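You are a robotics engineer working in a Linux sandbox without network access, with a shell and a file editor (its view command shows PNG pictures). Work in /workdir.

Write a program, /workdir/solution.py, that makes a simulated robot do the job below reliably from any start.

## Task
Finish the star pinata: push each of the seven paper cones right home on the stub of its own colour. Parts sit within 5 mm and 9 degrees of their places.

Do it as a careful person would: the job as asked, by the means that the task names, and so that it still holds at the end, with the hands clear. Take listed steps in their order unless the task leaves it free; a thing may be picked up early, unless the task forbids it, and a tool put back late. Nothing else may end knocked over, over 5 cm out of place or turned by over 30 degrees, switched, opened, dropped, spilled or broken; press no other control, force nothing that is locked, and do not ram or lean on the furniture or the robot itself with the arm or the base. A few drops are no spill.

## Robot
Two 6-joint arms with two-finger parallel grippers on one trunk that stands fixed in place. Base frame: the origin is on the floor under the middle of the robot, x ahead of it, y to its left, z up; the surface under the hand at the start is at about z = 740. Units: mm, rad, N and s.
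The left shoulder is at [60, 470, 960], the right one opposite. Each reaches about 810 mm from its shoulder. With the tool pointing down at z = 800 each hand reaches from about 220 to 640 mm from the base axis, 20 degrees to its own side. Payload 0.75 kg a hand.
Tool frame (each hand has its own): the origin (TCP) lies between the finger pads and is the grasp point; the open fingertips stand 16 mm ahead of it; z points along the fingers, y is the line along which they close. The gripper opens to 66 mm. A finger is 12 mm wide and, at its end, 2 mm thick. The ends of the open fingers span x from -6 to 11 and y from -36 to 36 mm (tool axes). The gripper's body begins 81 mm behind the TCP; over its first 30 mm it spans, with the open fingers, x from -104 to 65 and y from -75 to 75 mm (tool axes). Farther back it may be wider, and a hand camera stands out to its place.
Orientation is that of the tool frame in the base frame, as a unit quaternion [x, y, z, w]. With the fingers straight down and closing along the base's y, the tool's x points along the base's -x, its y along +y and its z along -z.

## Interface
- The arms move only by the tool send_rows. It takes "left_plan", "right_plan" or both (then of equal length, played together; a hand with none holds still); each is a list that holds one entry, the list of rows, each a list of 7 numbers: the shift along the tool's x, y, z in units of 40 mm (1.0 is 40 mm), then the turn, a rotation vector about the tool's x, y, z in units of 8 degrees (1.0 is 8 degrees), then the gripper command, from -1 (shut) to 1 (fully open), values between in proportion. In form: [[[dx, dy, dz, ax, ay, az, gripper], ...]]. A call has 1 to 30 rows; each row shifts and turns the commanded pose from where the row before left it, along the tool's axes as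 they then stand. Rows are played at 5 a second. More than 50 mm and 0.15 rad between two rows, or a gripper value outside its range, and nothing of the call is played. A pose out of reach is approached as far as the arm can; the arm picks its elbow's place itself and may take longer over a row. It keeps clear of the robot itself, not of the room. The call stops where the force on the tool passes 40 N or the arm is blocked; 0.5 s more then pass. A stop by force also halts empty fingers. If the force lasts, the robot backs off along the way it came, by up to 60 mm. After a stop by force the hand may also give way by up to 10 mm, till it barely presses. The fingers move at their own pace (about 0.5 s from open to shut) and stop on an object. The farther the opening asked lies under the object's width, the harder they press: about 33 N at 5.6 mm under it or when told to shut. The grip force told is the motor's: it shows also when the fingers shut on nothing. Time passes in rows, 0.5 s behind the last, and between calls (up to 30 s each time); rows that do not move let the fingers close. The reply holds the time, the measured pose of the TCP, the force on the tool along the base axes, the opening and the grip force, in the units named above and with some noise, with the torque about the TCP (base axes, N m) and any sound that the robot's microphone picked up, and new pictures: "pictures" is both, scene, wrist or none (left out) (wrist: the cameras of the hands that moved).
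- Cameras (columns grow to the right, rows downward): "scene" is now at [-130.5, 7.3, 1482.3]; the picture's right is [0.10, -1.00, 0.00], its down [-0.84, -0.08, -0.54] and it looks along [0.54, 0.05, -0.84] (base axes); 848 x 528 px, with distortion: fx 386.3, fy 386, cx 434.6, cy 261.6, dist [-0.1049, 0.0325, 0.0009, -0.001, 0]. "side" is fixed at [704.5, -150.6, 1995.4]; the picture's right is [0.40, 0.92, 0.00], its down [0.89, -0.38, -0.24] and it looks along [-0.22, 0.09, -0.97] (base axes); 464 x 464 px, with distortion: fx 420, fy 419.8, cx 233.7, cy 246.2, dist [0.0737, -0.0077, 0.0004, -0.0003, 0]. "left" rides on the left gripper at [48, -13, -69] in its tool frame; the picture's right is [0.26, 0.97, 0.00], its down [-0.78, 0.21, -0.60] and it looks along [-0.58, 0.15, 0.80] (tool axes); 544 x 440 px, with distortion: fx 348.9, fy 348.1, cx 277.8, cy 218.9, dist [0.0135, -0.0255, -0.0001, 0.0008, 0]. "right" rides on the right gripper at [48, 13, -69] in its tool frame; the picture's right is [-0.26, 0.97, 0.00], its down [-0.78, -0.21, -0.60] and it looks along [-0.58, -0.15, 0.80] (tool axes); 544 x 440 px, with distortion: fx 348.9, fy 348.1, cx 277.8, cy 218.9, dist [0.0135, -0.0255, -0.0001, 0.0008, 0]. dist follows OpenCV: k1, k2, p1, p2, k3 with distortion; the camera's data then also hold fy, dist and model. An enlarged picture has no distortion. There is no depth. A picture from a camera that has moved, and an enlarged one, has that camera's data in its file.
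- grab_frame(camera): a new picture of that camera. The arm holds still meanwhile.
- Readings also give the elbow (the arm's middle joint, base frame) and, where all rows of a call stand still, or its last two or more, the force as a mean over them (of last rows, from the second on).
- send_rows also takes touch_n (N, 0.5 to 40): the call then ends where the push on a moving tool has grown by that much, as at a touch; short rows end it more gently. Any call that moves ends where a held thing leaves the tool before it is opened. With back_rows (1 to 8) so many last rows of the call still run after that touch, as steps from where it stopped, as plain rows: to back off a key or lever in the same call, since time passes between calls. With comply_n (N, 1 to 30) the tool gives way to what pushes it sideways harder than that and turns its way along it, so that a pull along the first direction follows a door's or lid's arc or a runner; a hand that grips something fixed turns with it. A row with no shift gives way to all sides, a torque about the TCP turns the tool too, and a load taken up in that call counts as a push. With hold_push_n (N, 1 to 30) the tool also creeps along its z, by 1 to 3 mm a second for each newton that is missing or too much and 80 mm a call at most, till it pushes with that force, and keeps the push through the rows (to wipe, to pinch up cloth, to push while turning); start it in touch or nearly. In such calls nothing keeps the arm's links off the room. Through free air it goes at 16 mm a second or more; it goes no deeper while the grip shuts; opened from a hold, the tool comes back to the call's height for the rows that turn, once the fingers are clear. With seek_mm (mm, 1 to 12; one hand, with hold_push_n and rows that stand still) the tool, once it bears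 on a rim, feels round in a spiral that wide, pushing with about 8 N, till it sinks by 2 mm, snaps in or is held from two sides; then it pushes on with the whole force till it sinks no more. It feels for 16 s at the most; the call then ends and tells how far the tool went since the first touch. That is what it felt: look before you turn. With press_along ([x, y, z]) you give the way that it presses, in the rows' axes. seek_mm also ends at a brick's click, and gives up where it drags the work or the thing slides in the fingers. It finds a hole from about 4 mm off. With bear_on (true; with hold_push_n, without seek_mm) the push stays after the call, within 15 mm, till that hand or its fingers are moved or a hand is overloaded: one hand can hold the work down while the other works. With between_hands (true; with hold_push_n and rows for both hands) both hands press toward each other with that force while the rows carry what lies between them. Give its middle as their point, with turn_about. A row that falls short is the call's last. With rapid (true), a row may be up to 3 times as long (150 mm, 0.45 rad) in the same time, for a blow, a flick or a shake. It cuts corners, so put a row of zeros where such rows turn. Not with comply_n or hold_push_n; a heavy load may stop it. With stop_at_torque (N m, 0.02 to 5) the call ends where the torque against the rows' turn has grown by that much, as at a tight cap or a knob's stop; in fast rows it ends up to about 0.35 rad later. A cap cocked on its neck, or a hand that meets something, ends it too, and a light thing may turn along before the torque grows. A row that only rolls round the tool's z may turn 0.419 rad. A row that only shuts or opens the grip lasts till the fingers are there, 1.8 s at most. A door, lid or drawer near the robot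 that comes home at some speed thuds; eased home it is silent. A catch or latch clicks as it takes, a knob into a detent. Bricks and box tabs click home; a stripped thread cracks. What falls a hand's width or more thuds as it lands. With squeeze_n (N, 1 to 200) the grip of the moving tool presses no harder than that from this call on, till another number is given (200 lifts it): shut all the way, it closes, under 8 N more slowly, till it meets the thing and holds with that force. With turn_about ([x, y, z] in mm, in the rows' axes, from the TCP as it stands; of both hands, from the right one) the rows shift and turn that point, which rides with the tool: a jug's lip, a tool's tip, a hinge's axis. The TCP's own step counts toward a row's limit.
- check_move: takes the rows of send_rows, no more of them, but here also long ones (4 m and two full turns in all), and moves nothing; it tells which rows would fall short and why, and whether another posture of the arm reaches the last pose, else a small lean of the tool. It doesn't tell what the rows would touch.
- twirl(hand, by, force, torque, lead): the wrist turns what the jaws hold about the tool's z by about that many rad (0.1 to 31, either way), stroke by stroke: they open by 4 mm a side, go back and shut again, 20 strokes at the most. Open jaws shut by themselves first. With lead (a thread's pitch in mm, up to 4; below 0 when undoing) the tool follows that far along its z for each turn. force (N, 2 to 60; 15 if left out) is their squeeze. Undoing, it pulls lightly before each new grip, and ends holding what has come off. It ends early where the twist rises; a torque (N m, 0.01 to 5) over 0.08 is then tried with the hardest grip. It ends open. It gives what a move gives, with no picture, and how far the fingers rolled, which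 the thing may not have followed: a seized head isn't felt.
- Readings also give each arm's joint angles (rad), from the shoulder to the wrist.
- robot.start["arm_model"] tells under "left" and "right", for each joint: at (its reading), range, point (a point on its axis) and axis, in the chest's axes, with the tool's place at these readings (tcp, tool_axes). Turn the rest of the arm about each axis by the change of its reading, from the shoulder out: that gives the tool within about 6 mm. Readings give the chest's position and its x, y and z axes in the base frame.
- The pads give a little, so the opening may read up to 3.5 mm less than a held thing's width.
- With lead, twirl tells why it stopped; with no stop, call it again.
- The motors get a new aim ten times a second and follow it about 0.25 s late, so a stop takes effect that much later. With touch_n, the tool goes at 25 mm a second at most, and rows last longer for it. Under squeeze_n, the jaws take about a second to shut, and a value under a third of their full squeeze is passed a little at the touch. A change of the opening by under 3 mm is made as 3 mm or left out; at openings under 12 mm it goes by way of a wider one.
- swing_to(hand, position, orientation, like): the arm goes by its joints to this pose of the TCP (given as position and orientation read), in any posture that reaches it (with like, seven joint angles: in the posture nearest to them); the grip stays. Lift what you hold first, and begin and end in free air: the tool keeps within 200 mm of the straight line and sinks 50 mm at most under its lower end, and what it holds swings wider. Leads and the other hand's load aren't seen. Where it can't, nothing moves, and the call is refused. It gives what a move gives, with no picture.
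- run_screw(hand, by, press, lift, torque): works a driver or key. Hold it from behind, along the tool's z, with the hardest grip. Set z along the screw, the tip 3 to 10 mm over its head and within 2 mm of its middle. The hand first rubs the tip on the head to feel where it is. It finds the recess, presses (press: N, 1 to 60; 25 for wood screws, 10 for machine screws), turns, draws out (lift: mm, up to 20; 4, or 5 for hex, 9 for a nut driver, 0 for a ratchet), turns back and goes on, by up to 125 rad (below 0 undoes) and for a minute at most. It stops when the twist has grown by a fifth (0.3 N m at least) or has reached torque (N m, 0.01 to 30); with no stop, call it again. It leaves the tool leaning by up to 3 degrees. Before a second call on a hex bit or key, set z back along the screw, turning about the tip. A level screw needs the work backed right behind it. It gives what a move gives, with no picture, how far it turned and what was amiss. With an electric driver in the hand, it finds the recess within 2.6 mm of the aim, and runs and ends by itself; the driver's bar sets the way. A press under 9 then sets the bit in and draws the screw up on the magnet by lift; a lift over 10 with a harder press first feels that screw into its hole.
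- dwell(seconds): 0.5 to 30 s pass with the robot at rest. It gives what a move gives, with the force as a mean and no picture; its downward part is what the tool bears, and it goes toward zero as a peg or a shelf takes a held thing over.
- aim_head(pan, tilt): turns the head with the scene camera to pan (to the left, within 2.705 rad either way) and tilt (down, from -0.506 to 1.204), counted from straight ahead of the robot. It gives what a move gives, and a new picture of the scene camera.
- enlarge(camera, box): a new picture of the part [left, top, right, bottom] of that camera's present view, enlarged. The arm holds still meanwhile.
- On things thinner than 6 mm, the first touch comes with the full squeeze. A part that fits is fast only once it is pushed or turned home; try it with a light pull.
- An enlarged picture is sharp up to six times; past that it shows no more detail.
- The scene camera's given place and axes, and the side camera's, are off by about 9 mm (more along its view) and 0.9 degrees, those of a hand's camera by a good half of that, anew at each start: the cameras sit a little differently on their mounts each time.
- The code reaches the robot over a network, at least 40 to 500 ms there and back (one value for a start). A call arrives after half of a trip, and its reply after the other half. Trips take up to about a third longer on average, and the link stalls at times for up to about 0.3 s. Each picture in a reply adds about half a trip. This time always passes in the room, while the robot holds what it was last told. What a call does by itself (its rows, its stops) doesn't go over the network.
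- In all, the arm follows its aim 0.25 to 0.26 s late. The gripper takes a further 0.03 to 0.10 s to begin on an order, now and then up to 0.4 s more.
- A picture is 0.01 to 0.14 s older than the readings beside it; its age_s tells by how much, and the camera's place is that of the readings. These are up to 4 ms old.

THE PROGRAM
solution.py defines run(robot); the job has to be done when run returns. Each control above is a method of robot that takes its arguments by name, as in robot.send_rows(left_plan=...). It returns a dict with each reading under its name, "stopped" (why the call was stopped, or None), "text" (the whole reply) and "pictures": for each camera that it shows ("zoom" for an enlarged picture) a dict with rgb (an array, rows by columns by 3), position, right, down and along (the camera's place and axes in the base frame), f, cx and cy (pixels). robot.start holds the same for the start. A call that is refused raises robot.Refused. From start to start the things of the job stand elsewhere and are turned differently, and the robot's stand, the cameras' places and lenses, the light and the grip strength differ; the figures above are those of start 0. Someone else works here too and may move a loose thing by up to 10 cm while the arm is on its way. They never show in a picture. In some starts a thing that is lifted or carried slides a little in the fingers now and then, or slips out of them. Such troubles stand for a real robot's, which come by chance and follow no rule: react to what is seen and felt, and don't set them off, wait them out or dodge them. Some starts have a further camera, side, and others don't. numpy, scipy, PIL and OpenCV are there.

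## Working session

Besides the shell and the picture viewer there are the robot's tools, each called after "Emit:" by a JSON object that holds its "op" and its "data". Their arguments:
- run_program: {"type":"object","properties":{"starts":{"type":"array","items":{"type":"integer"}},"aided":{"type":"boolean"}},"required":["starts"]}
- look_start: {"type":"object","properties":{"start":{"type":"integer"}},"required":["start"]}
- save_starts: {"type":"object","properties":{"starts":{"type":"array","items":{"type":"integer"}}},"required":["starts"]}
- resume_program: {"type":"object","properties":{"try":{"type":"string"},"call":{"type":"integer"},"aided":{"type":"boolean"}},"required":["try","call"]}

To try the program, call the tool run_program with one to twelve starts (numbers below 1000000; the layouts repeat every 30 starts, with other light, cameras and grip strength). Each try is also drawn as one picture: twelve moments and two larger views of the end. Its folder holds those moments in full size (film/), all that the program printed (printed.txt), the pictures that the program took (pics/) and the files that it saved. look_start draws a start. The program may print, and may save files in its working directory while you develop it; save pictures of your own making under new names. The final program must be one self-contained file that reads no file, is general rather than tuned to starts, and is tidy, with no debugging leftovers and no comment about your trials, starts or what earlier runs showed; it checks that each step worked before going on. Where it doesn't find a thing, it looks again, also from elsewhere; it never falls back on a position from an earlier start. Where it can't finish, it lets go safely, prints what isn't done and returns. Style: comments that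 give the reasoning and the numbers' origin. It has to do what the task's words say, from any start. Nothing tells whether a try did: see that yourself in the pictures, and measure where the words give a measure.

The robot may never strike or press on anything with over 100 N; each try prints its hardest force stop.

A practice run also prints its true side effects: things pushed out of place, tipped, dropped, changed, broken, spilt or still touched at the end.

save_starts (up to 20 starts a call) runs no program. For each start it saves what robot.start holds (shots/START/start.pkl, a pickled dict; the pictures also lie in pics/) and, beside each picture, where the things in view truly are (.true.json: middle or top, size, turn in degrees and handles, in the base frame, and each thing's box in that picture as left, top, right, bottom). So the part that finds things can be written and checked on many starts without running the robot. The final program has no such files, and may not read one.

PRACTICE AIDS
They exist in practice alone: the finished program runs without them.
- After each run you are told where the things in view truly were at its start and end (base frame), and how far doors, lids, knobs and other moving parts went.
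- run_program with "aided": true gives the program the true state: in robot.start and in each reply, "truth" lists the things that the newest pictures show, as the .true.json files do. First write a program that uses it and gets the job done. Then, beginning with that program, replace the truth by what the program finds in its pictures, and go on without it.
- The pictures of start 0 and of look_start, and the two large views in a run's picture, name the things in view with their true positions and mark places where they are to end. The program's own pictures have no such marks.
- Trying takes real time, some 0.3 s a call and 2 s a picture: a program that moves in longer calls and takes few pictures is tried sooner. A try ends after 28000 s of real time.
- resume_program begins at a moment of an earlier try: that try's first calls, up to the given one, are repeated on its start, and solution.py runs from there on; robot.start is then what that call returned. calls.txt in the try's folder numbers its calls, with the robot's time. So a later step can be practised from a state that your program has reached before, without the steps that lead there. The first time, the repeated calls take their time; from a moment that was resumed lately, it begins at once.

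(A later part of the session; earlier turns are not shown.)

```bash
cd /workdir; cat dev/hook.py; cat dev/pushes.py; cat dev/cross.py; cat dev/ed.py; ls runs | tail -12; cat dev/build.sh
```

```text
# ---------------- dev hooks (not in final) ----------------
import time as _time, builtins as _bi
def print(*a):
    with open('log.txt','a') as f:_bi.print(*a,file=f)
    t=str(a[0])
    if t.startswith(('Trouble','ABORT','Not done','All seven','The ','real')):_bi.print('c%d'%_S['calls'],*[str(x)[:90] for x in a])
np.set_printoptions(precision=1,suppress=True,linewidth=220)
NAMES='pink yellow green orange blue purple red'.split()
_S={'n':0,'job':None,'calls':0}
def truth(link,name):
    return [t for t in link.reply.get('truth') or [] if t['name']==name]
def draw(view,name,bodies,hid=None):
    im=np.ascontiguousarray(view.rgb[:,:,::-1]).astype(np.uint8)
    if hid is not None:
        cs,_=cv2.findContours(hid,cv2.RETR_LIST,cv2.CHAIN_APPROX_SIMPLE);cv2.drawContours(im,cs,-1,(90,90,90),1)
    for shape,body,hidden in bodies:
        P,N,o,f,n=match_outline(view,shape,body,4,hidden)
        for u,ok in zip(view.project(P),f):
            cv2.circle(im,tuple(int(x) for x in np.round(u)),1,(255,255,255) if ok else (255,255,0),-1)
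    cv2.imwrite(f"v{_S['calls']:03d}_{name}.jpg",im)
def true_ball(link):
    t=truth(link,'pinata ball')
    return ball_pose(*t[0]['centre'][:2],(t[0]['yaw']+180)*DEG) if t else None
def rel_truth(link,name):
    Bt=true_ball(link)
    if Bt is None:return ''
    o=[(carry(inv(Bt@stub_frame(name)),np.array([t['centre']]))[0]-[0,0,60.5+SEAT],t['tilt']) for t in truth(link,'paper cone')]
    return 'true %s %s'%min(o,key=lambda x:np.linalg.norm(x[0])) if o else ''
def log(what,*a):
    job=_S['job'];link=job.link;t=f"c{_S['calls']} t{link.reply['time']:.0f} {what}"
    def d(g,s):
        x=twist(g,s);return f'{x[:3]} {x[3:]/DEG}'
    if what=='see_ball':
        arm,view,guess,ball,share,hid=a;print(t,f'{share:.2f}',d(guess,ball));draw(view,'ball',[(ball_shape(job.layout.seated,True),ball,hid)],hid)
    elif what=='see_cone':
        arm,view,guess,cone,share,c=a;print(t,c,f'{share:.2f}',d(guess,cone));draw(view,c,[(cone_shape(c),cone,None)])
    elif what=='see_held':
        arm,view,cone,share,c=a;g=job.carried.grip
        print(t,c,f'{share:.2f}',d(pose(),(CONE_GRIP if g is None else g)@cone),'gap',arm.read('finger_gap'));draw(view,'held',[(cone_shape(c),arm.hand@cone,None)])
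    elif what=='push':
        arm,c,cone=a;print(t,c,cone[:3,3],cone[:2,2]/DEG,'lag',twist(arm.hand,arm.frames(arm.goal)[2])[:3],'F',arm.read('wrist_force'),rel_truth(link,c))
    elif what=='carry':
        arm,=a;x=twist(arm.hand,arm.frames(arm.goal)[2]);tb=None
        if 'truth' in link.reply:link.picture(arm.name);tb=truth(link,'pinata ball')
        print(t,'lag',x[:3],x[3:]/DEG,'F',arm.read('wrist_force'),arm.read('finger_gap'),(tb[0]['centre'],tb[0]['yaw'],tb[0]['tilt']) if tb else '')
    elif what=='plan':
        c,p=a;print(t,c,p.arm.name,f'{p.mark:.0f}',p.joints/DEG)
    elif what=='stroke':
        tg,p,path=a;print(t,p.arm.name,'to',tg[:2,3],round(yaw_of(tg)/DEG),len(path),p.joints/DEG)
    else:print(t,*a)
_init=Job.__init__
def init(self,robot):
    _S.update(job=self,calls=0);_init(self,robot)
Job.__init__=init
_call=Link.call
def call(self,*a,**k):
    r=_call(self,*a,**k);_S['calls']+=1
    for l in r['text'].split('\n'):
        if 'heard' in l:print('c%d'%_S['calls'],l)
    with open('texts.txt','a') as f:f.write('c%d %s %s\n'%(_S['calls'],a,r['text'].replace('\n',' | ')))
    return r
Link.call=call
_survey=Job.survey
def survey(self):
    _survey(self);L=self.layout
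    print(f"c{_S['calls']} t{self.link.reply['time']:.0f} SURVEY ball",L.ball[:2,3],round(yaw_of(L.ball)/DEG,1),'loose',' '.join(f"{c[:2]}{'' if upright(p) else 'L%d'%(np.arctan2(p[1,2],p[0,2])/DEG)}({p[0,3]:.0f},{p[1,3]:.0f})" for c,p in L.loose.items()),
      'seated',' '.join(f"{c[:2]}{p[:3,3]-[0,0,SEAT]}{p[:2,2]/DEG}" for c,p in L.seated.items()),'missing',self.missing(),'leaf',None if L.leaflet is None else L.leaflet[0][:2,3].round())
    if 'truth' in self.link.reply:
        self.link.picture('scene');B=true_ball(self.link)
        if B is not None:print('    true ball',B[:2,3],round(yaw_of(B)/DEG),' '.join(f'{c[:2]} {rel_truth(self.link,c)[5:]}' for c in L.seated))
Job.survey=survey
_refit=Arm.refit
def refit(self):
    _refit(self)
    if len(self.sightings) in (3,6,9):print('      errors',self.name,len(self.sightings),self.errors[:6]/DEG,self.errors[6:9],self.errors[9:]/DEG)
Arm.refit=refit
import pickle as _pk
_fit=fit_outline
_S['fits']=[]
def fit_outline(view,shape,guess,doubt,search,hidden=None,start=None,sheen=False):
    out=_fit(view,shape,guess,doubt,search,hidden,start,sheen)
    import sys
    _S['fits'].append(dict(call=_S['calls'],who=sys._getframe(1).f_code.co_name,camera=view.camera,focal=view.focal,middle=view.middle,dist=view.dist,size=view.size,
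        shape=[(f,c,'cone' if o is CONE_OUTLINE else 'mouth' if o is MOUTH_OUTLINE else 'stub' if o is STUB_OUTLINE else 'point' if o is POINT_OUTLINE else 'ros',sc.astype(np.float32)) for f,c,o,sc in shape],guess=guess,doubt=doubt,search=search,
        hidden=None if hidden is None else cv2.imencode('.png',hidden)[1],ball=None,sheen=sheen,start=start,out=out,key=float(view.rgb[::7,::7].sum(dtype=np.float64))))
    return out
_run=run
class _Abort(Exception):pass
_tinit=Trouble.__init__
def _ti(self,*a):
    _tinit(self,*a);_S['troubles']=_S.get('troubles',0)+1
    if _S['troubles']>MAXT:raise _Abort(a)
Trouble.__init__=_ti
MAXT=7
def run(robot):
    _S.update(troubles=0,fits=[]);t0=_time.time()
    try:_run(robot)
    except _Abort as e:print('ABORT',e)
    finally:
        _pk.dump(_S['fits'],open('fits.pkl','wb'));_pk.dump(_S.get('paths'),open('paths.pkl','wb'));print('real',round(_time.time()-t0),'calls',_S['calls'])
_follow=Arm.follow
def follow(self,corners):
    g,c0,al=self.goal,_S['calls'],self.aligned
    try:_follow(self,corners)
    except Trouble:
        print('FOLLOW',self.name,'c',c0,_S['calls'],'aligned',al,'from',g/DEG,'via',*[c/DEG for c in corners],'now',self.joints/DEG);raise
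Arm.follow=follow
_play=Arm.play
def play(self,path,**k):
    with open('texts.txt','a') as f:f.write('PLAY %s n%d bias %s from %s to %s\n'%(self.name,len(path),self.bias/DEG,self.goal/DEG,path[-1]/DEG))
    if len(path)>8:_S.setdefault('paths',[]).append((_S['calls'],self.name,self.goal,self.bias,self.aim,np.array(path)))
    _play(self,path,**k)
Arm.play=play
_pv=plan_vantage
def plan_vantage(*a):
    o=_pv(*a);print('vantage',o);return o
import re,sys,glob,numpy as np
np.set_printoptions(precision=1,suppress=True,linewidth=200)
n=[];ends=[]
for f in sorted(glob.glob(f'runs/{sys.argv[1]}_*/log.txt')):
    seq=[];held=None;L=open(f).read().split('\n')
    for l in L:
        m=re.match(r'c(\d+) t\d+ see_held \w+ (\S+) \[(.*?)\] \[(.*?)\]',l)
        if m:held=(float(m[2]),np.array(m[3].split(),float),np.array(m[4].split(),float))
        m=re.match(r'c(\d+) t\d+ see_ball (\S+) \[(.*?)\] \[(.*?)\]',l)
        if m:sb=(float(m[2]),np.array(m[3].split(),float),np.array(m[4].split(),float))
        m=re.match(r'c(\d+) t\d+ push (\w+) \[(.*?)\] \[(.*?)\] lag \[(.*?)\].*?\] ?(true.*)?',l)
        if m:seq.append((int(m[1]),m[2],np.array(m[3].split(),float),np.array(m[4].split(),float),np.linalg.norm(np.array(m[5].split(),float)),m[6],held,sb))
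        elif seq and ('Trouble' in l or 'SURVEY' in l):
            bad='Trouble' in l;n.append(len(seq))
            if bad or len(seq)>int(sys.argv[2]):
                print(f.split('/')[1],seq[0][0],seq[0][1],'BAD' if bad else '')
                for s in seq[::1 if len(seq)<12 else 2]:print('   ',s[2],s[3],f'lag {s[4]:.0f}',s[5],'| held',s[6][1][[0,2]],s[6][2][1],'| ball',s[7][0],s[7][1],s[7][2][2])
            seq=[]
print(np.bincount(n))
import sys,glob,pickle,re
exec(''.join(open(f'/workdir/src/{p}').read() for p in ('p1_base.py','p2_see.py','p3_arm.py')))
np.set_printoptions(precision=1,suppress=True,linewidth=200)
ok=[]
for d in sorted(glob.glob(f'runs/{sys.argv[1]}_*')):
    T={int(l.split()[0][1:]):l for l in open(d+'/texts.txt') if l[0]=='c'}
    bad=[int(l.split()[3]) for l in open(d+'/log.txt') if l.startswith('FOLLOW')]
    for c,name,goal,bias,aim,path in pickle.load(open(d+'/paths.pkl','rb')):
        P=np.vstack([goal,path]);p=(P[:,4]+bias[4])/DEG
        for i in np.nonzero(p[:-1]*p[1:]<0)[0]:
            p2=p+np.sign(p[i+1]-p[i])*.2
            msg=[re.search(r'out of reach.*?row (\d+)',T[k]) for k in range(c+1,c+2+(len(path)-1)//30)]
            if c in bad or any(msg):print(d[5:],c,'row',i+1,p2[max(i-1,0):i+3],'roll',round(P[i,3]/DEG),'step',(P[i+1]-P[i])/DEG,[m and m[1] for m in msg],c in bad)
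            else:ok.append((min(abs(p2[i]),abs(p2[i+1])),abs(p2[i]+p2[i+1])/2,abs(p[i+1]-p[i])))
ok=np.array(ok);print(len(ok),np.sort(ok[:,0])[:25],np.sort(ok[:,1])[:15],np.percentile(ok[:,2],[0,10,50,100]))
def sub(f,a,b):
    f='/workdir/src/'+f;s=open(f).read();assert s.count(a)==1,(f,s.count(a),a);open(f,'w').write(s.replace(a,b))
def cut(f,a,z,b):
    "replace from a up to (not including) z"
    f='/workdir/src/'+f;s=open(f).read();assert s.count(a)==1,(f,s.count(a),a);i=s.index(a);j=s.index(z,i+1) if z else len(s);open(f,'w').write(s[:i]+b+s[j:])
P1,P2,P3,P4,P5='p1_base.py','p2_see.py','p3_arm.py','p4_plan.py','p5_job.py'
021_start5
021_start6
021_start8
021_start9
022_start0
022_start10
022_start14
022_start17
022_start21
022_start5
022_start6
022_start9
#!/bin/bash
# build.sh extra files... -> solution.py
cd /workdir; cat src/p*.py "$@" > solution.py; python3 -c "import ast;ast.parse(open('solution.py').read())"
```

```bash
cd /workdir; python3 dev/pushes.py 022 9 | head -150
```

```text
022_start0 284 orange 
    [ 0.2  0.5 34.2] [0.3 0. ] lag 1 true [-0.2 -1.6 34.7] 69 | held [-2.4  0.2] 0.1 | ball 0.86 [-0.4 -0.2 -0.2] -0.0
    [ 1.5 -0.8 24. ] [-3.  -0.1] lag 2 true [-1.2 -1.4 24.2] 66 | held [-2.   0.2] -2.5 | ball 0.82 [ 0.  -0.1 -0. ] 0.0
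    [-1.2 -0.1 22.3] [-4.5  1. ] lag 7 true [-3.  -0.2 22.3] 65 | held [-1.   0.2] -9.1 | ball 0.83 [-0.  -1.1 -0.5] -0.5
    [-1.2  0.6 14.3] [0.1 1. ] lag 2 true [ 0.5  1.  15. ] 69 | held [-2.1  0.3] -9.2 | ball 0.84 [-0.3 -0.4  0.1] -0.3
    [-0.7 -0.2  7.6] [-1.4  0.7] lag 3 true [-0.3 -1.   7.7] 68 | held [-1.9  0.3] -10.7 | ball 0.89 [-0.2 -0.4  0.2] -0.3
    [-0.4 -0.2  1. ] [-0.9  1.5] lag 4 true [-0.6  1.   1.6] 67 | held [-1.9  0.4] -10.7 | ball 0.88 [-0.3 -0.1  0.1] -0.2
022_start0 346 pink BAD
    [ 0.7 -1.1 34.8] [ 0.4 -0.2] lag 1 true [-0.1 -0.  34.9] 68 | held [-2.6  0. ] 0.3 | ball 0.87 [ 0.1 -0.3  0.1] 0.1
    [ 2.1 -0.6 30.3] [-0.2 -0.1] lag 2 true [ 1.3 -0.  30.4] 68 | held [-2.8  0.1] 0.3 | ball 0.86 [ 0.4 -0.   0.1] 0.0
    [ 1.6 -0.1 25.9] [ 2.2 -0.1] lag 2 true [ 2.8 -0.  25.9] 70 | held [-3.1  0. ] 2.4 | ball 0.84 [-0.1 -0.   0.3] 0.1
    [-0.1 -0.3 21.5] [13.4 -0.1] lag 2 true [10.3 -7.5 20.5] 78 | held [-6.2  0.9] 15.8 | ball 0.86 [0.2 0.  0.1] 0.0
022_start0 537 blue 
    [-0.7  0.5 33.7] [1.2 0. ] lag 2 true [-0.1  0.5 34.8] 68 | held [-0.5  1.2] 0.8 | ball 0.84 [-0.1  0.   0. ] 0.1
    [-0.7  0.1 25. ] [0.4 0.3] lag 3 true [-1.6  1.3 25.8] 68 | held [-0.6  1.1] 1.1 | ball 0.9 [ 0.9 -0.6 -0.3] -0.2
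    [ 0.1  0.2 20.9] [-0.5  0.3] lag 4 true [-1.4  3.5 21. ] 67 | held [-0.5  1.2] 0.8 | ball 0.92 [ 0.8 -0.2 -0.1] -0.3
    [ 0.3  0.4 17. ] [-1.   0.6] lag 4 true [-0.5  2.3 17.7] 67 | held [-0.8  1.3] 0.6 | ball 0.9 [ 0.7 -0.1  0. ] -0.3
    [ 0.6  0.4 12.8] [-1.1  1.2] lag 5 true [-0.2  3.9 13.1] 67 | held [-0.9  1.2] 0.9 | ball 0.86 [ 1.  -0.7  0.2] -0.4
    [ 0.8 -0.4  7.3] [-1.   1.5] lag 3 true [-0.4  1.5  7.3] 67 | held [-0.9  1.3] 0.8 | ball 0.85 [ 0.4 -0.1 -0.1] -0.4
    [ 0.9 -0.4  2.8] [-1.3  2. ] lag 4 true [-0.3  1.6  2.3] 67 | held [-0.9  1.3] 1.4 | ball 0.91 [ 0.4 -0.  -0.1] -0.4
    [ 1.2 -0.8  2.4] [0.5 3.1] lag 7 true [0.9 4.1 2.7] 69 | held [-1.4  1.3] 3.8 | ball 0.9 [ 1.5 -0.6  0.2] -0.7
022_start0 605 red BAD
    [ 1.2 -1.  35.1] [0.3 0.3] lag 1 true [-1.   0.1 35.4] 1 | held [-1.2 -5.3] -1.4 | ball 0.85 [-0.   0.1 -0.5] -0.0
    [ 4.1 -0.4 33.9] [-0.9  0.2] lag 5 true [-0.1 -1.  33.4] 1 | held [-1.1 -5.4] -1.3 | ball 0.88 [ 0.1  0.4 -0.1] -0.1
    [ 2.5 -0.5 31.1] [-0.6  0.1] lag 3 true [-1.   0.1 30.4] 1 | held [-1.1 -5.3] -1.4 | ball 0.82 [-0.1  0.1  0.1] -0.1
    [ 3.1 -0.5 27.8] [-0.5 -0.1] lag 3 true [-1.   0.1 27.4] 1 | held [-1.2 -5.3] -1.5 | ball 0.74 [-0.1  0.3 -0.1] -0.0
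    [ 3.2  0.1 25.7] [-0.5  0.2] lag 4 true [-1.   0.1 25.4] 1 | held [-1.1 -5.3] -1.3 | ball 0.75 [-0.1  0.  -0.2] -0.0
    [ 3.2  0.2 25.6] [ 0.2 -0.2] lag 6 true [-0.1 -1.  25.4] 0 | held [-1.5 -5.2] -0.3 | ball 0.76 [0.7 0.1 0.4] 0.1
    [ 2.9  0.1 20.6] [ 2.9 -0.1] lag 1 true [ 0.9 -2.  20.4] 2 | held [-2.5 -4.9] 2.7 | ball 0.7 [-0.3  0.1 -0.1] -0.1
    [ 3.2  0.2 18.7] [4.1 0.2] lag 4 true [ 1.8 -3.1 18.4] 3 | held [-2.9 -4.8] 4.1 | ball 0.68 [-0.1  0.   0.1] -0.0
    [ 2.4  0.3 17.4] [ 9.2 -0.1] lag 4 true [ 4.7 -6.3 16.4] 8 | held [-4.6 -4.1] 9.3 | ball 0.68 [ 0.2 -0.1  0.1] 0.1
    [ 1.3  0.5 16.1] [13.   0.1] lag 4 true [ 6.5 -9.4 15.4] 12 | held [-6.2 -3.7] 13.3 | ball 0.67 [ 0.3 -0.4  0. ] -0.1
022_start10 179 yellow 
    [ 0.9 -0.6 34.3] [1.  0.1] lag 1 true [ 1.  -0.6 34.9] 68 | held [-1.9  1.1] 2.5 | ball 0.8 [0.  0.1 0.1] -0.1
    [ 1.9 -1.3 26.5] [ 5.  -0.7] lag 5 true [ 5.3  3.  26.7] 70 | held [-3.4  1.4] 10.9 | ball 0.85 [-0.1 -0.  -0.3] -0.1
    [ 1.6 -0.3 25.4] [ 2.3 -0.6] lag 5 true [ 2.3  0.1 24.8] 69 | held [-4.2  2.1] 16.6 | ball 0.83 [ 0.1  0.2 -0. ] -0.0
    [ 1.9  0.1 18. ] [ 1.3 -0.5] lag 1 true [ 1.7  0.6 17.8] 69 | held [-4.9  3. ] 21.9 | ball 0.86 [-0.2 -0.   0.4] 0.3
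    [ 1.7 -0.4  8. ] [ 1.  -0.7] lag 0 true [2.  1.3 8.1] 69 | held [-4.9  3.2] 21.9 | ball 0.75 [0.2 0.1 0.2] 0.1
    [ 2.  -0.4  0.7] [ 0.7 -0.9] lag 5 true [1.4 1.8 1.1] 68 | held [-5.4  3.2] 21.9 | ball 0.51 [0.  0.  0.1] 0.1
022_start10 313 orange 
    [-0.1 -0.  34.3] [ 0.2 -0.2] lag 1 true [ 2.1 -0.2 35. ] 69 | held [-1.8  1.7] 0.1 | ball 0.0 [0. 0. 0.] 0.0
    [ 0.7  0.8 30.5] [-0.4 -0.2] lag 2 true [ 1.7  0.2 31.3] 68 | held [-1.7  1.7] 0.1 | ball 0.0 [-0.4  0.4  0.6] 0.0
    [ 0.7  0.4 28.2] [ 0.4 -0.3] lag 3 true [ 1.3  0.5 27.6] 69 | held [-2.   1.7] 0.8 | ball 0.47 [-1.1  0.2  0.1] 0.1
    [-0.3 -0.4 24.3] [ 1.4 -0.1] lag 2 true [ 1.8  0.9 23.6] 69 | held [-2.1  1.7] 2.4 | ball 0.82 [ 0.2  0.3 -0.3] 0.1
    [ 0.7 -0.4 19.6] [0.1 0. ] lag 2 true [ 1.1  0.8 19.1] 68 | held [-2.8  1.9] 2.4 | ball 0.94 [ 0.  -0.5  0.5] -0.1
    [-0.4  0.2 14.7] [0.3 0. ] lag 2 true [ 0.5 -0.2 15. ] 68 | held [-2.9  1.9] 2.5 | ball 0.89 [-0.1 -0.4  0.3] -0.1
    [-0.2 -0.3 10. ] [-0.1 -0. ] lag 2 true [ 0.4 -0.8  9.3] 68 | held [-2.7  1.9] 2.4 | ball 0.88 [ 0.  -0.5 -0.2] -0.1
    [-0.1 -0.   6.4] [-0.1  0. ] lag 2 true [-0.1 -0.5  5.6] 68 | held [-2.7  1.9] 2.4 | ball 0.92 [-0.2 -0.3 -0.1] -0.1
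    [-0.7  0.1  3.3] [0.2 0.5] lag 4 true [ 0.  -0.5  3.1] 68 | held [-2.9  1.8] 2.8 | ball 0.96 [ 0.2 -0.5  0.2] -0.1
    [-0.9  0.   1.8] [0.  0.6] lag 5 true [-0.6  0.7  1.5] 68 | held [-2.9  1.9] 2.5 | ball 0.91 [ 0.  -1.   0.1] -0.3
    [-0.3 -0.3  0.7] [-0.7  0.1] lag 5 true [ 0.1 -0.7  0.7] 68 | held [-2.7  1.9] 1.8 | ball 0.89 [-0.  -0.4 -0. ] -0.1
022_start10 375 pink BAD
    [ 1.7  0.4 34.8] [0.1 0.1] lag 1 true [ 2.4 -0.6 35.6] 69 | held [0.8 0.1] 0.8 | ball 1.0 [ 0.5 -0.  -0. ] -0.0
    [ 1.8  0.3 24.4] [6.8 0.4] lag 3 true [ 7.8 -5.  24.9] 74 | held [-0.6  0.2] 8.2 | ball 0.95 [ 0.2  0.2 -0.1] -0.1
    [-0.3 -0.4 17.1] [11.7  0.6] lag 4 true [10.  -9.8 14.5] 78 | held [-3.9  1.5] 20.3 | ball 0.91 [-0.2  0.6 -0.2] -0.0
    [-0.  -0.5 17.1] [10.3  1.4] lag 7 true [ 9.8 -5.6 14. ] 78 | held [-4.4  1.8] 19.6 | ball 0.83 [0.5 1.7 0.5] -0.6
    [ 0.2 -0.6 14.8] [6.6 1.9] lag 6 true [ 7.5 -2.2 10.8] 75 | held [-4.1  1.7] 16.7 | ball 0.76 [-1.1  2.4 -0.2] -0.5
    [ 1.7 -1.1 11.9] [4.7 2.5] lag 6 true [ 6.6 -0.1  8.8] 74 | held [-3.7  1.6] 14.9 | ball 0.73 [-0.7  0.7  0.1] -0.4
    [ 3.2 -1.2  9.3] [2.4 3.2] lag 5 true [4.  3.7 5. ] 72 | held [-3.9  1.8] 12.8 | ball 0.67 [-0.4  0.6  0.3] -0.3
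    [ 5.4 -2.   7.9] [0.2 3.4] lag 6 true [3.  2.7 2.5] 71 | held [-3.9  2.7] 11.0 | ball 0.65 [0.  0.6 0.4] -0.3
    [ 7.4 -2.9  8.8] [-1.2  3.4] lag 6 true [3.1 1.2 2.7] 71 | held [-4.1  3.8] 9.7 | ball 0.63 [0.4 0.4 0.1] -0.1
022_start10 532 blue 
    [ 1.7  0.1 34.2] [-0.4  0. ] lag 0 true [-0.2 -1.2 34.6] 68 | held [ 1.4 -0.1] 0.3 | ball 0.85 [-0.2 -0.2  0.1] 0.0
    [-1.9 -4.6 32. ] [-0.3 -0.2] lag 6 true [-5.6 -1.3 31.9] 68 | held [ 1.5 -0.2] 0.3 | ball 0.84 [-0.2  0.4 -0.2] 0.1
    [-0.7 -0.5 28.4] [-0.3  0.1] lag 3 true [-1.5  0.4 28.8] 68 | held [ 1.5 -0.2] 0.3 | ball 0.86 [ 0.  -0.1 -0.1] -0.0
    [ 0.4  0.7 25.8] [-0.6  0.3] lag 4 true [-0.3  1.3 26.3] 68 | held [ 1.5 -0.1] 0.2 | ball 0.84 [ 0.   0.  -0.1] 0.0
    [ 0.7  0.3 21.1] [ 0.2 -0.5] lag 2 true [-0.3  0.2 21.1] 68 | held [ 1.5 -0.1] 0.2 | ball 0.87 [-0.4  0.9  0. ] 0.4
    [-0.3  0.6 16.9] [-0.1 -0.4] lag 2 true [ 0.1  1.  16.6] 68 | held [0.6 0. ] 0.2 | ball 0.89 [-0.2 -0.   0.1] 0.2
    [-0.4  0.3 12.3] [ 0.3 -1.2] lag 2 true [-0.2 -0.9 13.3] 68 | held [0.6 0. ] 0.1 | ball 0.87 [-0.2  1.  -0.1] 0.5
    [-0.1  0.5  8.3] [ 0.3 -0.7] lag 2 true [ 0.2 -0.1  8.8] 68 | held [0.6 0. ] 0.2 | ball 0.91 [-0.1  0.5  0.3] 0.3
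    [0.1 0.5 4.8] [ 0.4 -1.3] lag 3 true [-0.3 -2.7  5.1] 68 | held [0.6 0. ] 0.1 | ball 0.97 [-0.3  0.6  0.1] 0.4
    [0.  0.4 1.9] [ 0.8 -1.3] lag 3 true [ 0.6 -1.4  1.8] 68 | held [0.6 0. ] 0.1 | ball 0.97 [-0.2  0.7 -0.1] 0.4
    [0.3 0.5 1.7] [ 0.3 -1.3] lag 6 true [ 0.6 -3.5  1.8] 68 | held [0.6 0. ] 0.0 | ball 0.97 [0.  0.5 0.1] 0.3
022_start14 114 yellow 
    [ 0.9 -0.1 34.8] [ 0.8 -0.1] lag 1 true [ 1.  -0.1 34.9] 68 | held [-0.8  2.4] 1.4 | ball 0.89 [ 0.1  0.2 -0. ] -0.1
    [ 2.5 -2.1 29.4] [1.1 0.1] lag 3 true [ 3.2  0.2 29.6] 68 | held [-1.2  2.5] 2.5 | ball 0.89 [0.3 0.1 0.1] -0.1
    [ 2.1 -1.  26.6] [ 2.4 -0.3] lag 3 true [ 4.   1.1 26.2] 69 | held [-1.4  2.5] 5.0 | ball 0.89 [ 0.3 -0.1 -0.4] 0.0
    [-0.8  0.1 22.9] [8.  0.1] lag 3 true [ 5.   3.9 23.4] 71 | held [-4.2  2.5] 13.1 | ball 0.85 [-0.2 -0.2  0.2] -0.1
    [ 2.1  0.1 20.1] [ 2.  -0.3] lag 2 true [ 3.3  3.3 19.3] 70 | held [-2.4  3.8] 15.2 | ball 0.82 [-0.  -0.3  0. ] -0.0
    [ 1.7  0.2 16.1] [ 2.3 -0.1] lag 2 true [ 2.8  2.1 15.4] 70 | held [-2.2  4. ] 15.6 | ball 0.79 [ 0.2 -0.3  0.2] 0.4
    [ 1.1 -0.2 10. ] [ 2.4 -0.5] lag 1 true [3.6 1.9 9.3] 70 | held [-2.7  3.9] 15.9 | ball 0.79 [-0.6 -0.1 -0.1] 0.3
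    [ 1.5 -0.1  4.8] [ 1.7 -1. ] lag 1 true [2.6 2.6 4.2] 70 | held [-2.4  3.9] 15.7 | ball 0.72 [ 0.2 -0.3  0.1] 0.5
    [1.8 0.3 1.3] [ 1.  -1.3] lag 4 true [1.3 1.7 1. ] 69 | held [-2.5  3.4] 15.3 | ball 0.7 [-0.3 -0.3  0.2] 0.2
    [2.4 0.5 1.1] [ 0.2 -1.5] lag 6 true [1.5 0.5 1.3] 69 | held [-2.5  3.5] 14.8 | ball 0.69 [ 0.1 -0.1 -0. ] 0.2
022_start17 877 purple BAD
    [ 1.9 -2.1 33.2] [ 0.4 -0. ] lag 2 true [ 0.8 -0.7 31.8] 69 | held [-0.9 -2.9] 1.8 | ball 0.83 [-1.   0.5  0.3] 0.4
    [-0.1 -0.9 27.9] [-0.6  0.1] lag 1 true [ 0.9  1.  26.7] 69 | held [-0.8 -2.9] 1.7 | ball 0.84 [ 0.1 -0.  -0.4] -0.2
    [ 0.7 -1.7 29. ] [-1.1  0.6] lag 7 true [ 0.2  2.7 27.6] 69 | held [-1.1 -2.8] 1.5 | ball 0.76 [ 0.5 -0.9  0.3] -0.4
    [-0.4 -0.5 28.8] [-3.5  0.7] lag 6 true [-2.1  6.9 27.2] 67 | held [-0.1 -2.9] -1.1 | ball 0.8 [ 1.5 -1.6 -0.2] -0.7
    [-1.6 -0.4 29.7] [-7.9  0.8] lag 7 true [-5.5 13.5 26.9] 65 | held [ 1.3 -2.8] -7.9 | ball 0.77 [ 2.3 -2.1 -0.3] -0.9
    [-3.  -2.  33.2] [-5.7  0.5] lag 9 true [-5.6 11.5 29.1] 67 | held [ 2.2 -2.5] -12.4 | ball 0.84 [ 1.8 -2.4 -0.9] -0.7
    [-2.6 -3.3 33.2] [ 2.2 -0. ] lag 7 true [-1.6  3.9 31.1] 70 | held [ 2.  -2.8] -9.5 | ball 0.93 [ 0.7 -0.4 -0.3] -0.2
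022_start21 174 yellow 
    [ 0.1 -0.7 33.6] [ 0.9 -0.1] lag 1 true [ 0.9  0.7 34.5] 68 | held [-3.8 -1.1] 2.6 | ball 0.84 [ 0.1 -0.   0.2] -0.0
    [ 0.9  0.5 28.4] [-0.4  0.4] lag 1 true [-0.3  0.7 28.9] 67 | held [-3.6 -1. ] 2.4 | ball 0.82 [0.1 0.2 0. ] -0.1
    [-0.1  0.4 22.1] [ 1. -0.] lag 1 true [-0.6  0.7 22.9] 68 | held [-4.3 -1.2] 3.5 | ball 0.8 [ 0.4 -0.1  0.1] 0.0
    [ 0.4  0.8 18.2] [-1.7  0.6] lag 2 true [-1.5  0.  17.9] 67 | held [-3.9 -0.7] 1.9 | ball 0.76 [0.  0.3 0.1] 0.0
    [-0.4  0.5 13.8] [-1.1  0.5] lag 2 true [-1.3  0.  13.3] 67 | held [-4.3 -0.9] 2.6 | ball 0.81 [ 0.1 -0.4 -0.1] -0.1
    [0.6 0.6 9.2] [-1.5  0. ] lag 1 true [-0.7 -0.7  9.2] 67 | held [-3.9 -0.7] 2.1 | ball 0.89 [0.1 0.4 0.2] -0.1
    [0.  0.4 5.3] [-1.4  0.6] lag 2 true [-1.1  0.   5.6] 67 | held [-4.1 -0.8] 2.2 | ball 0.89 [-0.  -0.1  0.2] -0.1
    [-0.7  0.3  3. ] [-0.5  0.7] lag 4 true [-1.  -0.7  3.2] 67 | held [-4.3 -0.8] 3.0 | ball 0.9 [-0.1  0.1 -0.3] -0.2
    [-1.   0.6  1. ] [0.1 0.2] lag 4 true [-0.6 -0.7  1.6] 68 | held [-4.3 -0.7] 3.6 | ball 0.89 [-0.1 -0.  -0.2] -0.1
    [-1.   0.5  1.1] [-0.2  0.3] lag 6 true [-0.9  0.7  0.9] 68 | held [-4.  -0.6] 3.4 | ball 0.9 [-0.1  0.   0.2] -0.2
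022_start21 237 orange 
    [ 1.  -0.1 33.6] [-0.1  0. ] lag 1 true [-0.6  0.6 33.7] 68 | held [-1.1  0.4] 1.1 | ball 0.95 [ 0.4 -0.  -0.4] -0.1
    [ 2.4 -1.9 26.8] [ 0.4 -0.2] lag 3 true [ 2.1  1.1 26.8] 68 | held [-1.3  0.3] 1.4 | ball 0.95 [-0.2  0.2 -0. ] -0.0
    [ 1.5 -1.6 25.8] [-0.6 -0.4] lag 5 true [ 1.4 -0.4 25.3] 68 | held [-1.4  0.3] 1.4 | ball 0.95 [-0.1  0.  -0.5] -0.0
    [ 2.2 -0.7 22.8] [0.1 0.4] lag 3 true [ 0.4  1.9 22.7] 68 | held [-1.3  0.4] 1.5 | ball 0.92 [-0.1 -0.2  0.4] -0.1
    [ 1.6 -0.6 19.1] [ 0.7 -0.1] lag 3 true [ 1.1  2.1 19.1] 69 | held [-2.2  0.6] 2.4 | ball 0.92 [0.1 0.3 0.4] 0.1
    [ 1.7 -0.6 15.5] [ 0.7 -0.1] lag 3 true [ 1.8 -0.2 15.4] 68 | held [-2.4  0.6] 2.7 | ball 0.91 [ 0.1  0.3 -0.3] 0.2
    [ 1.4 -0.6 11.5] [ 0.9 -0.1] lag 2 true [ 1.5  0.  12.1] 69 | held [-2.6  0.6] 2.7 | ball 0.89 [ 0.2 -0.3 -0.3] 0.1
    [ 1.7 -0.5  7.4] [ 0.3 -0.4] lag 2 true [2.2 0.2 8.4] 69 | held [-2.4  0.6] 2.6 | ball 0.88 [ 0.5  0.2 -0.1] 0.4
    [ 1.5 -0.5  4.9] [-0.2 -0.6] lag 4 true [ 1.9 -1.8  5.1] 68 | held [-2.4  0.6] 2.7 | ball 0.85 [0.4 0.1 0. ] 0.5
    [ 1.3 -0.4  2. ] [-0.1 -0.8] lag 3 true [ 1.9 -0.3  2.5] 69 | held [-2.6  0.6] 3.0 | ball 0.87 [ 0.3 -0.4 -0.1] 0.4
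    [ 1.3 -0.3  1.1] [-0.2 -0.8] lag 5 true [1.5 0.4 1.4] 69 | held [-2.6  0.7] 3.0 | ball 0.86 [ 0.3 -0.1 -0.3] 0.2
022_start21 446 blue BAD
    [ 0.5  0.5 33.2] [ 0.5 -0.2] lag 1 true [ 0.6  1.  33.9] 68 | held [-2.2  1. ] 0.8 | ball 0.95 [-0.2 -0.  -0.2] 0.0
    [ 2.1  0.4 27.6] [2.6 0.2] lag 2 true [ 3.7 -1.9 28.2] 69 | held [-2.9  1.1] 3.2 | ball 0.98 [-0.2 -0.3  0. ] -0.0
    [ 1.1 -0.1 23.3] [11.9  0.4] lag 3 true [ 8.7 -9.1 21.9] 76 | held [-5.4  1.8] 15.2 | ball 0.96 [-0.1  0.2  0.1] -0.0
022_start21 499 blue 
    [ 0.6  0.1 34.5] [0.2 0.1] lag 0 true [ 1.1 -0.2 35.2] 68 | held [-1.1  0.2] 1.3 | ball 0.84 [-0.1 -0.1 -0.1] -0.0
    [-0.  -2.  30.1] [-0.1  0.2] lag 3 true [-0.7 -1.  30.6] 68 | held [-1.1  0.2] 1.4 | ball 0.88 [ 0.1  0.1 -0.2] -0.0
    [ 0.3 -1.5 26.3] [-0.3  0.1] lag 3 true [-0.9 -1.  27.6] 68 | held [-1.2  0.2] 1.4 | ball 0.91 [ 0.1 -0.1 -0.1] 0.0
    [ 0.1 -0.4 22. ] [ 0.1 -0.3] lag 2 true [ 0.6 -0.4 23.2] 68 | held [-1.3  0.2] 1.6 | ball 0.87 [0.1 0.  0. ] 0.0
    [-0.4 -0.7 17.6] [-0.5  0. ] lag 2 true [-0.6 -0.5 17.6] 68 | held [-1.9  0.3] 1.5 | ball 0.84 [ 0.2 -0.3  0. ] -0.1
    [-0.4 -0.3 13.4] [1.8 0.1] lag 2 true [ 0.9 -1.2 13.2] 70 | held [-2.5  0.4] 3.6 | ball 0.82 [-0.1  0.1  0. ] 0.0
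    [-0.3 -0.5  8.6] [ 1.2 -0.2] lag 2 true [ 0.9 -2.   7.9] 69 | held [-2.6  0.4] 3.2 | ball 0.86 [ 0.5  0.2 -0. ] -0.1
    [-0.6 -0.5  4.7] [1.2 0.5] lag 2 true [0.5 0.8 4.2] 69 | held [-2.5  0.4] 3.2 | ball 0.88 [ 0.5 -0.3 -0.3] -0.4
    [-0.2 -0.1  1.3] [0.3 0.7] lag 3 true [1.3 0.7 0.9] 69 | held [-2.5  0.4] 2.7 | ball 0.9 [ 0.6 -0.1 -0.3] -0.3
    [ 0.2 -0.8  1.1] [0.3 1. ] lag 6 true [1.3 1.4 0.9] 68 | held [-3.8  0.7] 3.0 | ball 0.96 [ 0.1 -0.3 -0. ] -0.2
022_start5 110 yellow 
    [-0.1  0.2 33.5] [ 1.1 -0.1] lag 1 true [ 0.9 -0.4 34.6] 68 | held [-2.5  0.1] 1.8 | ball 0.76 [ 0.2 -0.1 -0.1] -0.1
    [ 1.2  2.1 28.2] [ 0.6 -0.2] lag 2 true [-1.4  0.2 29. ] 68 | held [-2.7 -0.1] 2.3 | ball 0.75 [ 0.3  0.2 -0.1] 0.0
    [ 1.8  0.  25.3] [ 1.7 -0.6] lag 3 true [ 2.9  0.5 26.2] 69 | held [-3.2  0.1] 4.1 | ball 0.8 [ 0.1 -0.4 -0.3] -0.1
    [ 1.   0.3 24.4] [ 5.  -0.6] lag 5 true [ 3.3  2.9 24.5] 70 | held [-5.   0.3] 9.3 | ball 0.8 [0.3 0.1 0.1] 0.0
    [ 3.5 -0.1 23.1] [ 4.4 -0.6] lag 4 true [ 4.6  5.4 22.4] 71 | held [-3.   1.6] 14.0 | ball 0.86 [ 0.2 -1.  -0. ] 0.3
    [ 1.7  0.7 17.1] [ 2.4 -0.3] lag 1 true [ 1.5  2.8 17.4] 70 | held [-4.8  2.1] 16.4 | ball 0.8 [-0.5  0.3  0.2] 0.1
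    [ 2.1  0.2 11.4] [ 2.1 -0.6] lag 1 true [ 2.5  1.8 11.8] 70 | held [-4.6  2.1] 16.5 | ball 0.82 [ 0.   0.1 -0.1] 0.5
    [2.6 0.3 5.3] [ 1.5 -1.1] lag 1 true [2.  1.5 5.2] 70 | held [-4.2  2.1] 16.1 | ball 0.71 [-0.1 -0.   0. ] 0.3
    [3.5 0.8 1.9] [ 0.3 -1.3] lag 3 true [2.7 0.2 1.8] 69 | held [-3.9  2. ] 15.9 | ball 0.72 [-0.1 -0.7 -0.3] 0.6
    [3.  0.4 1.8] [ 0.  -2.1] lag 7 true [ 2.5 -0.7  1.2] 70 | held [-5.3  2. ] 16.3 | ball 0.71 [-0.  -0.6  0.3] 1.0
022_start6 116 yellow 
    [ 0.3 -0.8 33.8] [ 0.9 -0. ] lag 1 true [ 0.9 -1.8 34.6] 68 | held [-1.5 -1. ] 2.1 | ball 0.87 [-0.1 -0.   0.2] -0.0
    [ 0.1  0.4 22. ] [0.  0.1] lag 2 true [-0.6 -2.8 22.9] 67 | held [-1.6 -1. ] 2.3 | ball 0.77 [0.  0.4 0.2] -0.2
    [ 0.2  0.6 15.5] [-0.1  0.4] lag 3 true [-1.1 -0.9 16.3] 67 | held [-1.5 -1. ] 2.2 | ball 0.82 [-0.1  0.  -0.3] -0.3
    [-2.  -0.1 11.8] [-0.4  0. ] lag 6 true [-0.6 -0.7 12.2] 67 | held [-2.2 -0.8] 1.8 | ball 0.9 [-0.2  0.   0.2] -0.2
    [-2.8 -0.   7. ] [0.9 1. ] lag 3 true [-1.5  0.8  7.3] 67 | held [-2.4 -0.8] 2.1 | ball 0.89 [-0.7  0.6 -0.1] -0.5
    [-2.5  0.2  1. ] [1.1 1.4] lag 4 true [-0.6 -0.7  1.6] 67 | held [-2.3 -0.8] 1.9 | ball 0.87 [-0.5  1.   0.1] -0.8
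022_start6 289 purple 
    [-0.2 -0.8 34.6] [0.3 0. ] lag 2 true [-1.1 -0.2 35.1] 69 | held [-0.3  0.2] 0.6 | ball 0.81 [-0.1 -0.3  0.1] 0.0
```

```bash
cd /workdir; grep -h -o "out of reach.\{0,160\}" runs/022_*/texts.txt | sed 's/[0-9]\+/N/g' | sort | uniq -c | sort -rn | head; grep -c "out of reach" runs/022_*/texts.txt; grep -h -o "short by [0-9.]* mm[^|]*" runs/022_*/texts.txt | head -40; python3 dev/cross.py 022
```

```text
      3 out of reach, approached as far as the arm can: row N (row N: the arm can't take that pose from this posture; short by N.N mm and N.N rad) | right_position: [N.N, -N
      3 out of reach, approached as far as the arm can: row N (row N: the arm can't take that pose from this posture; short by N.N mm and N.N rad) | right joints allow a turn 
      1 out of reach, approached as far as the arm can: row N (row N: the arm can't take that pose from this posture; short by N.N mm and N.N rad) | right joints allow a turn abo
      1 out of reach, approached as far as the arm can: row N (row N: joint N at its end (N is at the shoulder); short by N.N mm and N.N rad) | right_position: [N.N, -N.N, N
runs/022_start0/texts.txt:0
runs/022_start10/texts.txt:1
runs/022_start14/texts.txt:0
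runs/022_start17/texts.txt:1
runs/022_start21/texts.txt:0
runs/022_start5/texts.txt:0
runs/022_start6/texts.txt:4
runs/022_start9/texts.txt:2
short by 31.0 mm and 0.087 rad) 
short by 27.0 mm and 0.105 rad) 
short by 19.0 mm and 0.07 rad) 
short by 26.0 mm and 0.105 rad) 
short by 19.0 mm and 0.07 rad) 
short by 9.0 mm and 0.035 rad) 
short by 20.0 mm and 0.052 rad) 
short by 10.0 mm and 0.07 rad) 
022_start10 228 row 18 [-6.6  0.   6.6 11.6] roll -74 step [ 1.6 -0.9 -3.3  0.   6.6  0. ] ['18', None] True
022_start17 325 row 25 [ 5.2  0.3 -4.7 -9.5] roll -85 step [ 1.   1.1 -0.4  0.  -5.   0. ] ['25', None] True
022_start6 319 row 20 [ 8.   2.6 -3.2 -8.8] roll 74 step [-0.6  0.4  2.2  0.  -5.7  0. ] ['20', '1'] True
022_start6 430 row 22 [ 8.6  3.2 -2.3 -7.9] roll 82 step [-0.7  1.8  0.   0.  -5.5  0. ] ['22', None] True
022_start6 432 row 6 [-2.5 -0.4  2.6  6.7] roll 131 step [ 0.4 -1.  -0.   0.   3.   0. ] ['6', None] False
022_start9 327 row 16 [-4.7 -1.3  2.1  5.4] roll 70 step [ 2.2 -0.1 -1.3  0.   3.4  0. ] ['16', '1'] True
102 [0.  0.  0.  0.  0.  0.  0.  0.  0.  0.  0.  0.  0.  0.  0.1 0.1 0.1 0.1 0.1 0.1 0.1 0.1 0.1 0.1 0.1] [0.  0.1 0.1 0.1 0.1 0.1 0.1 0.1 0.1 0.1 0.1 0.2 0.2 0.2 0.2] [2.  4.3 6.5 6.6]
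```

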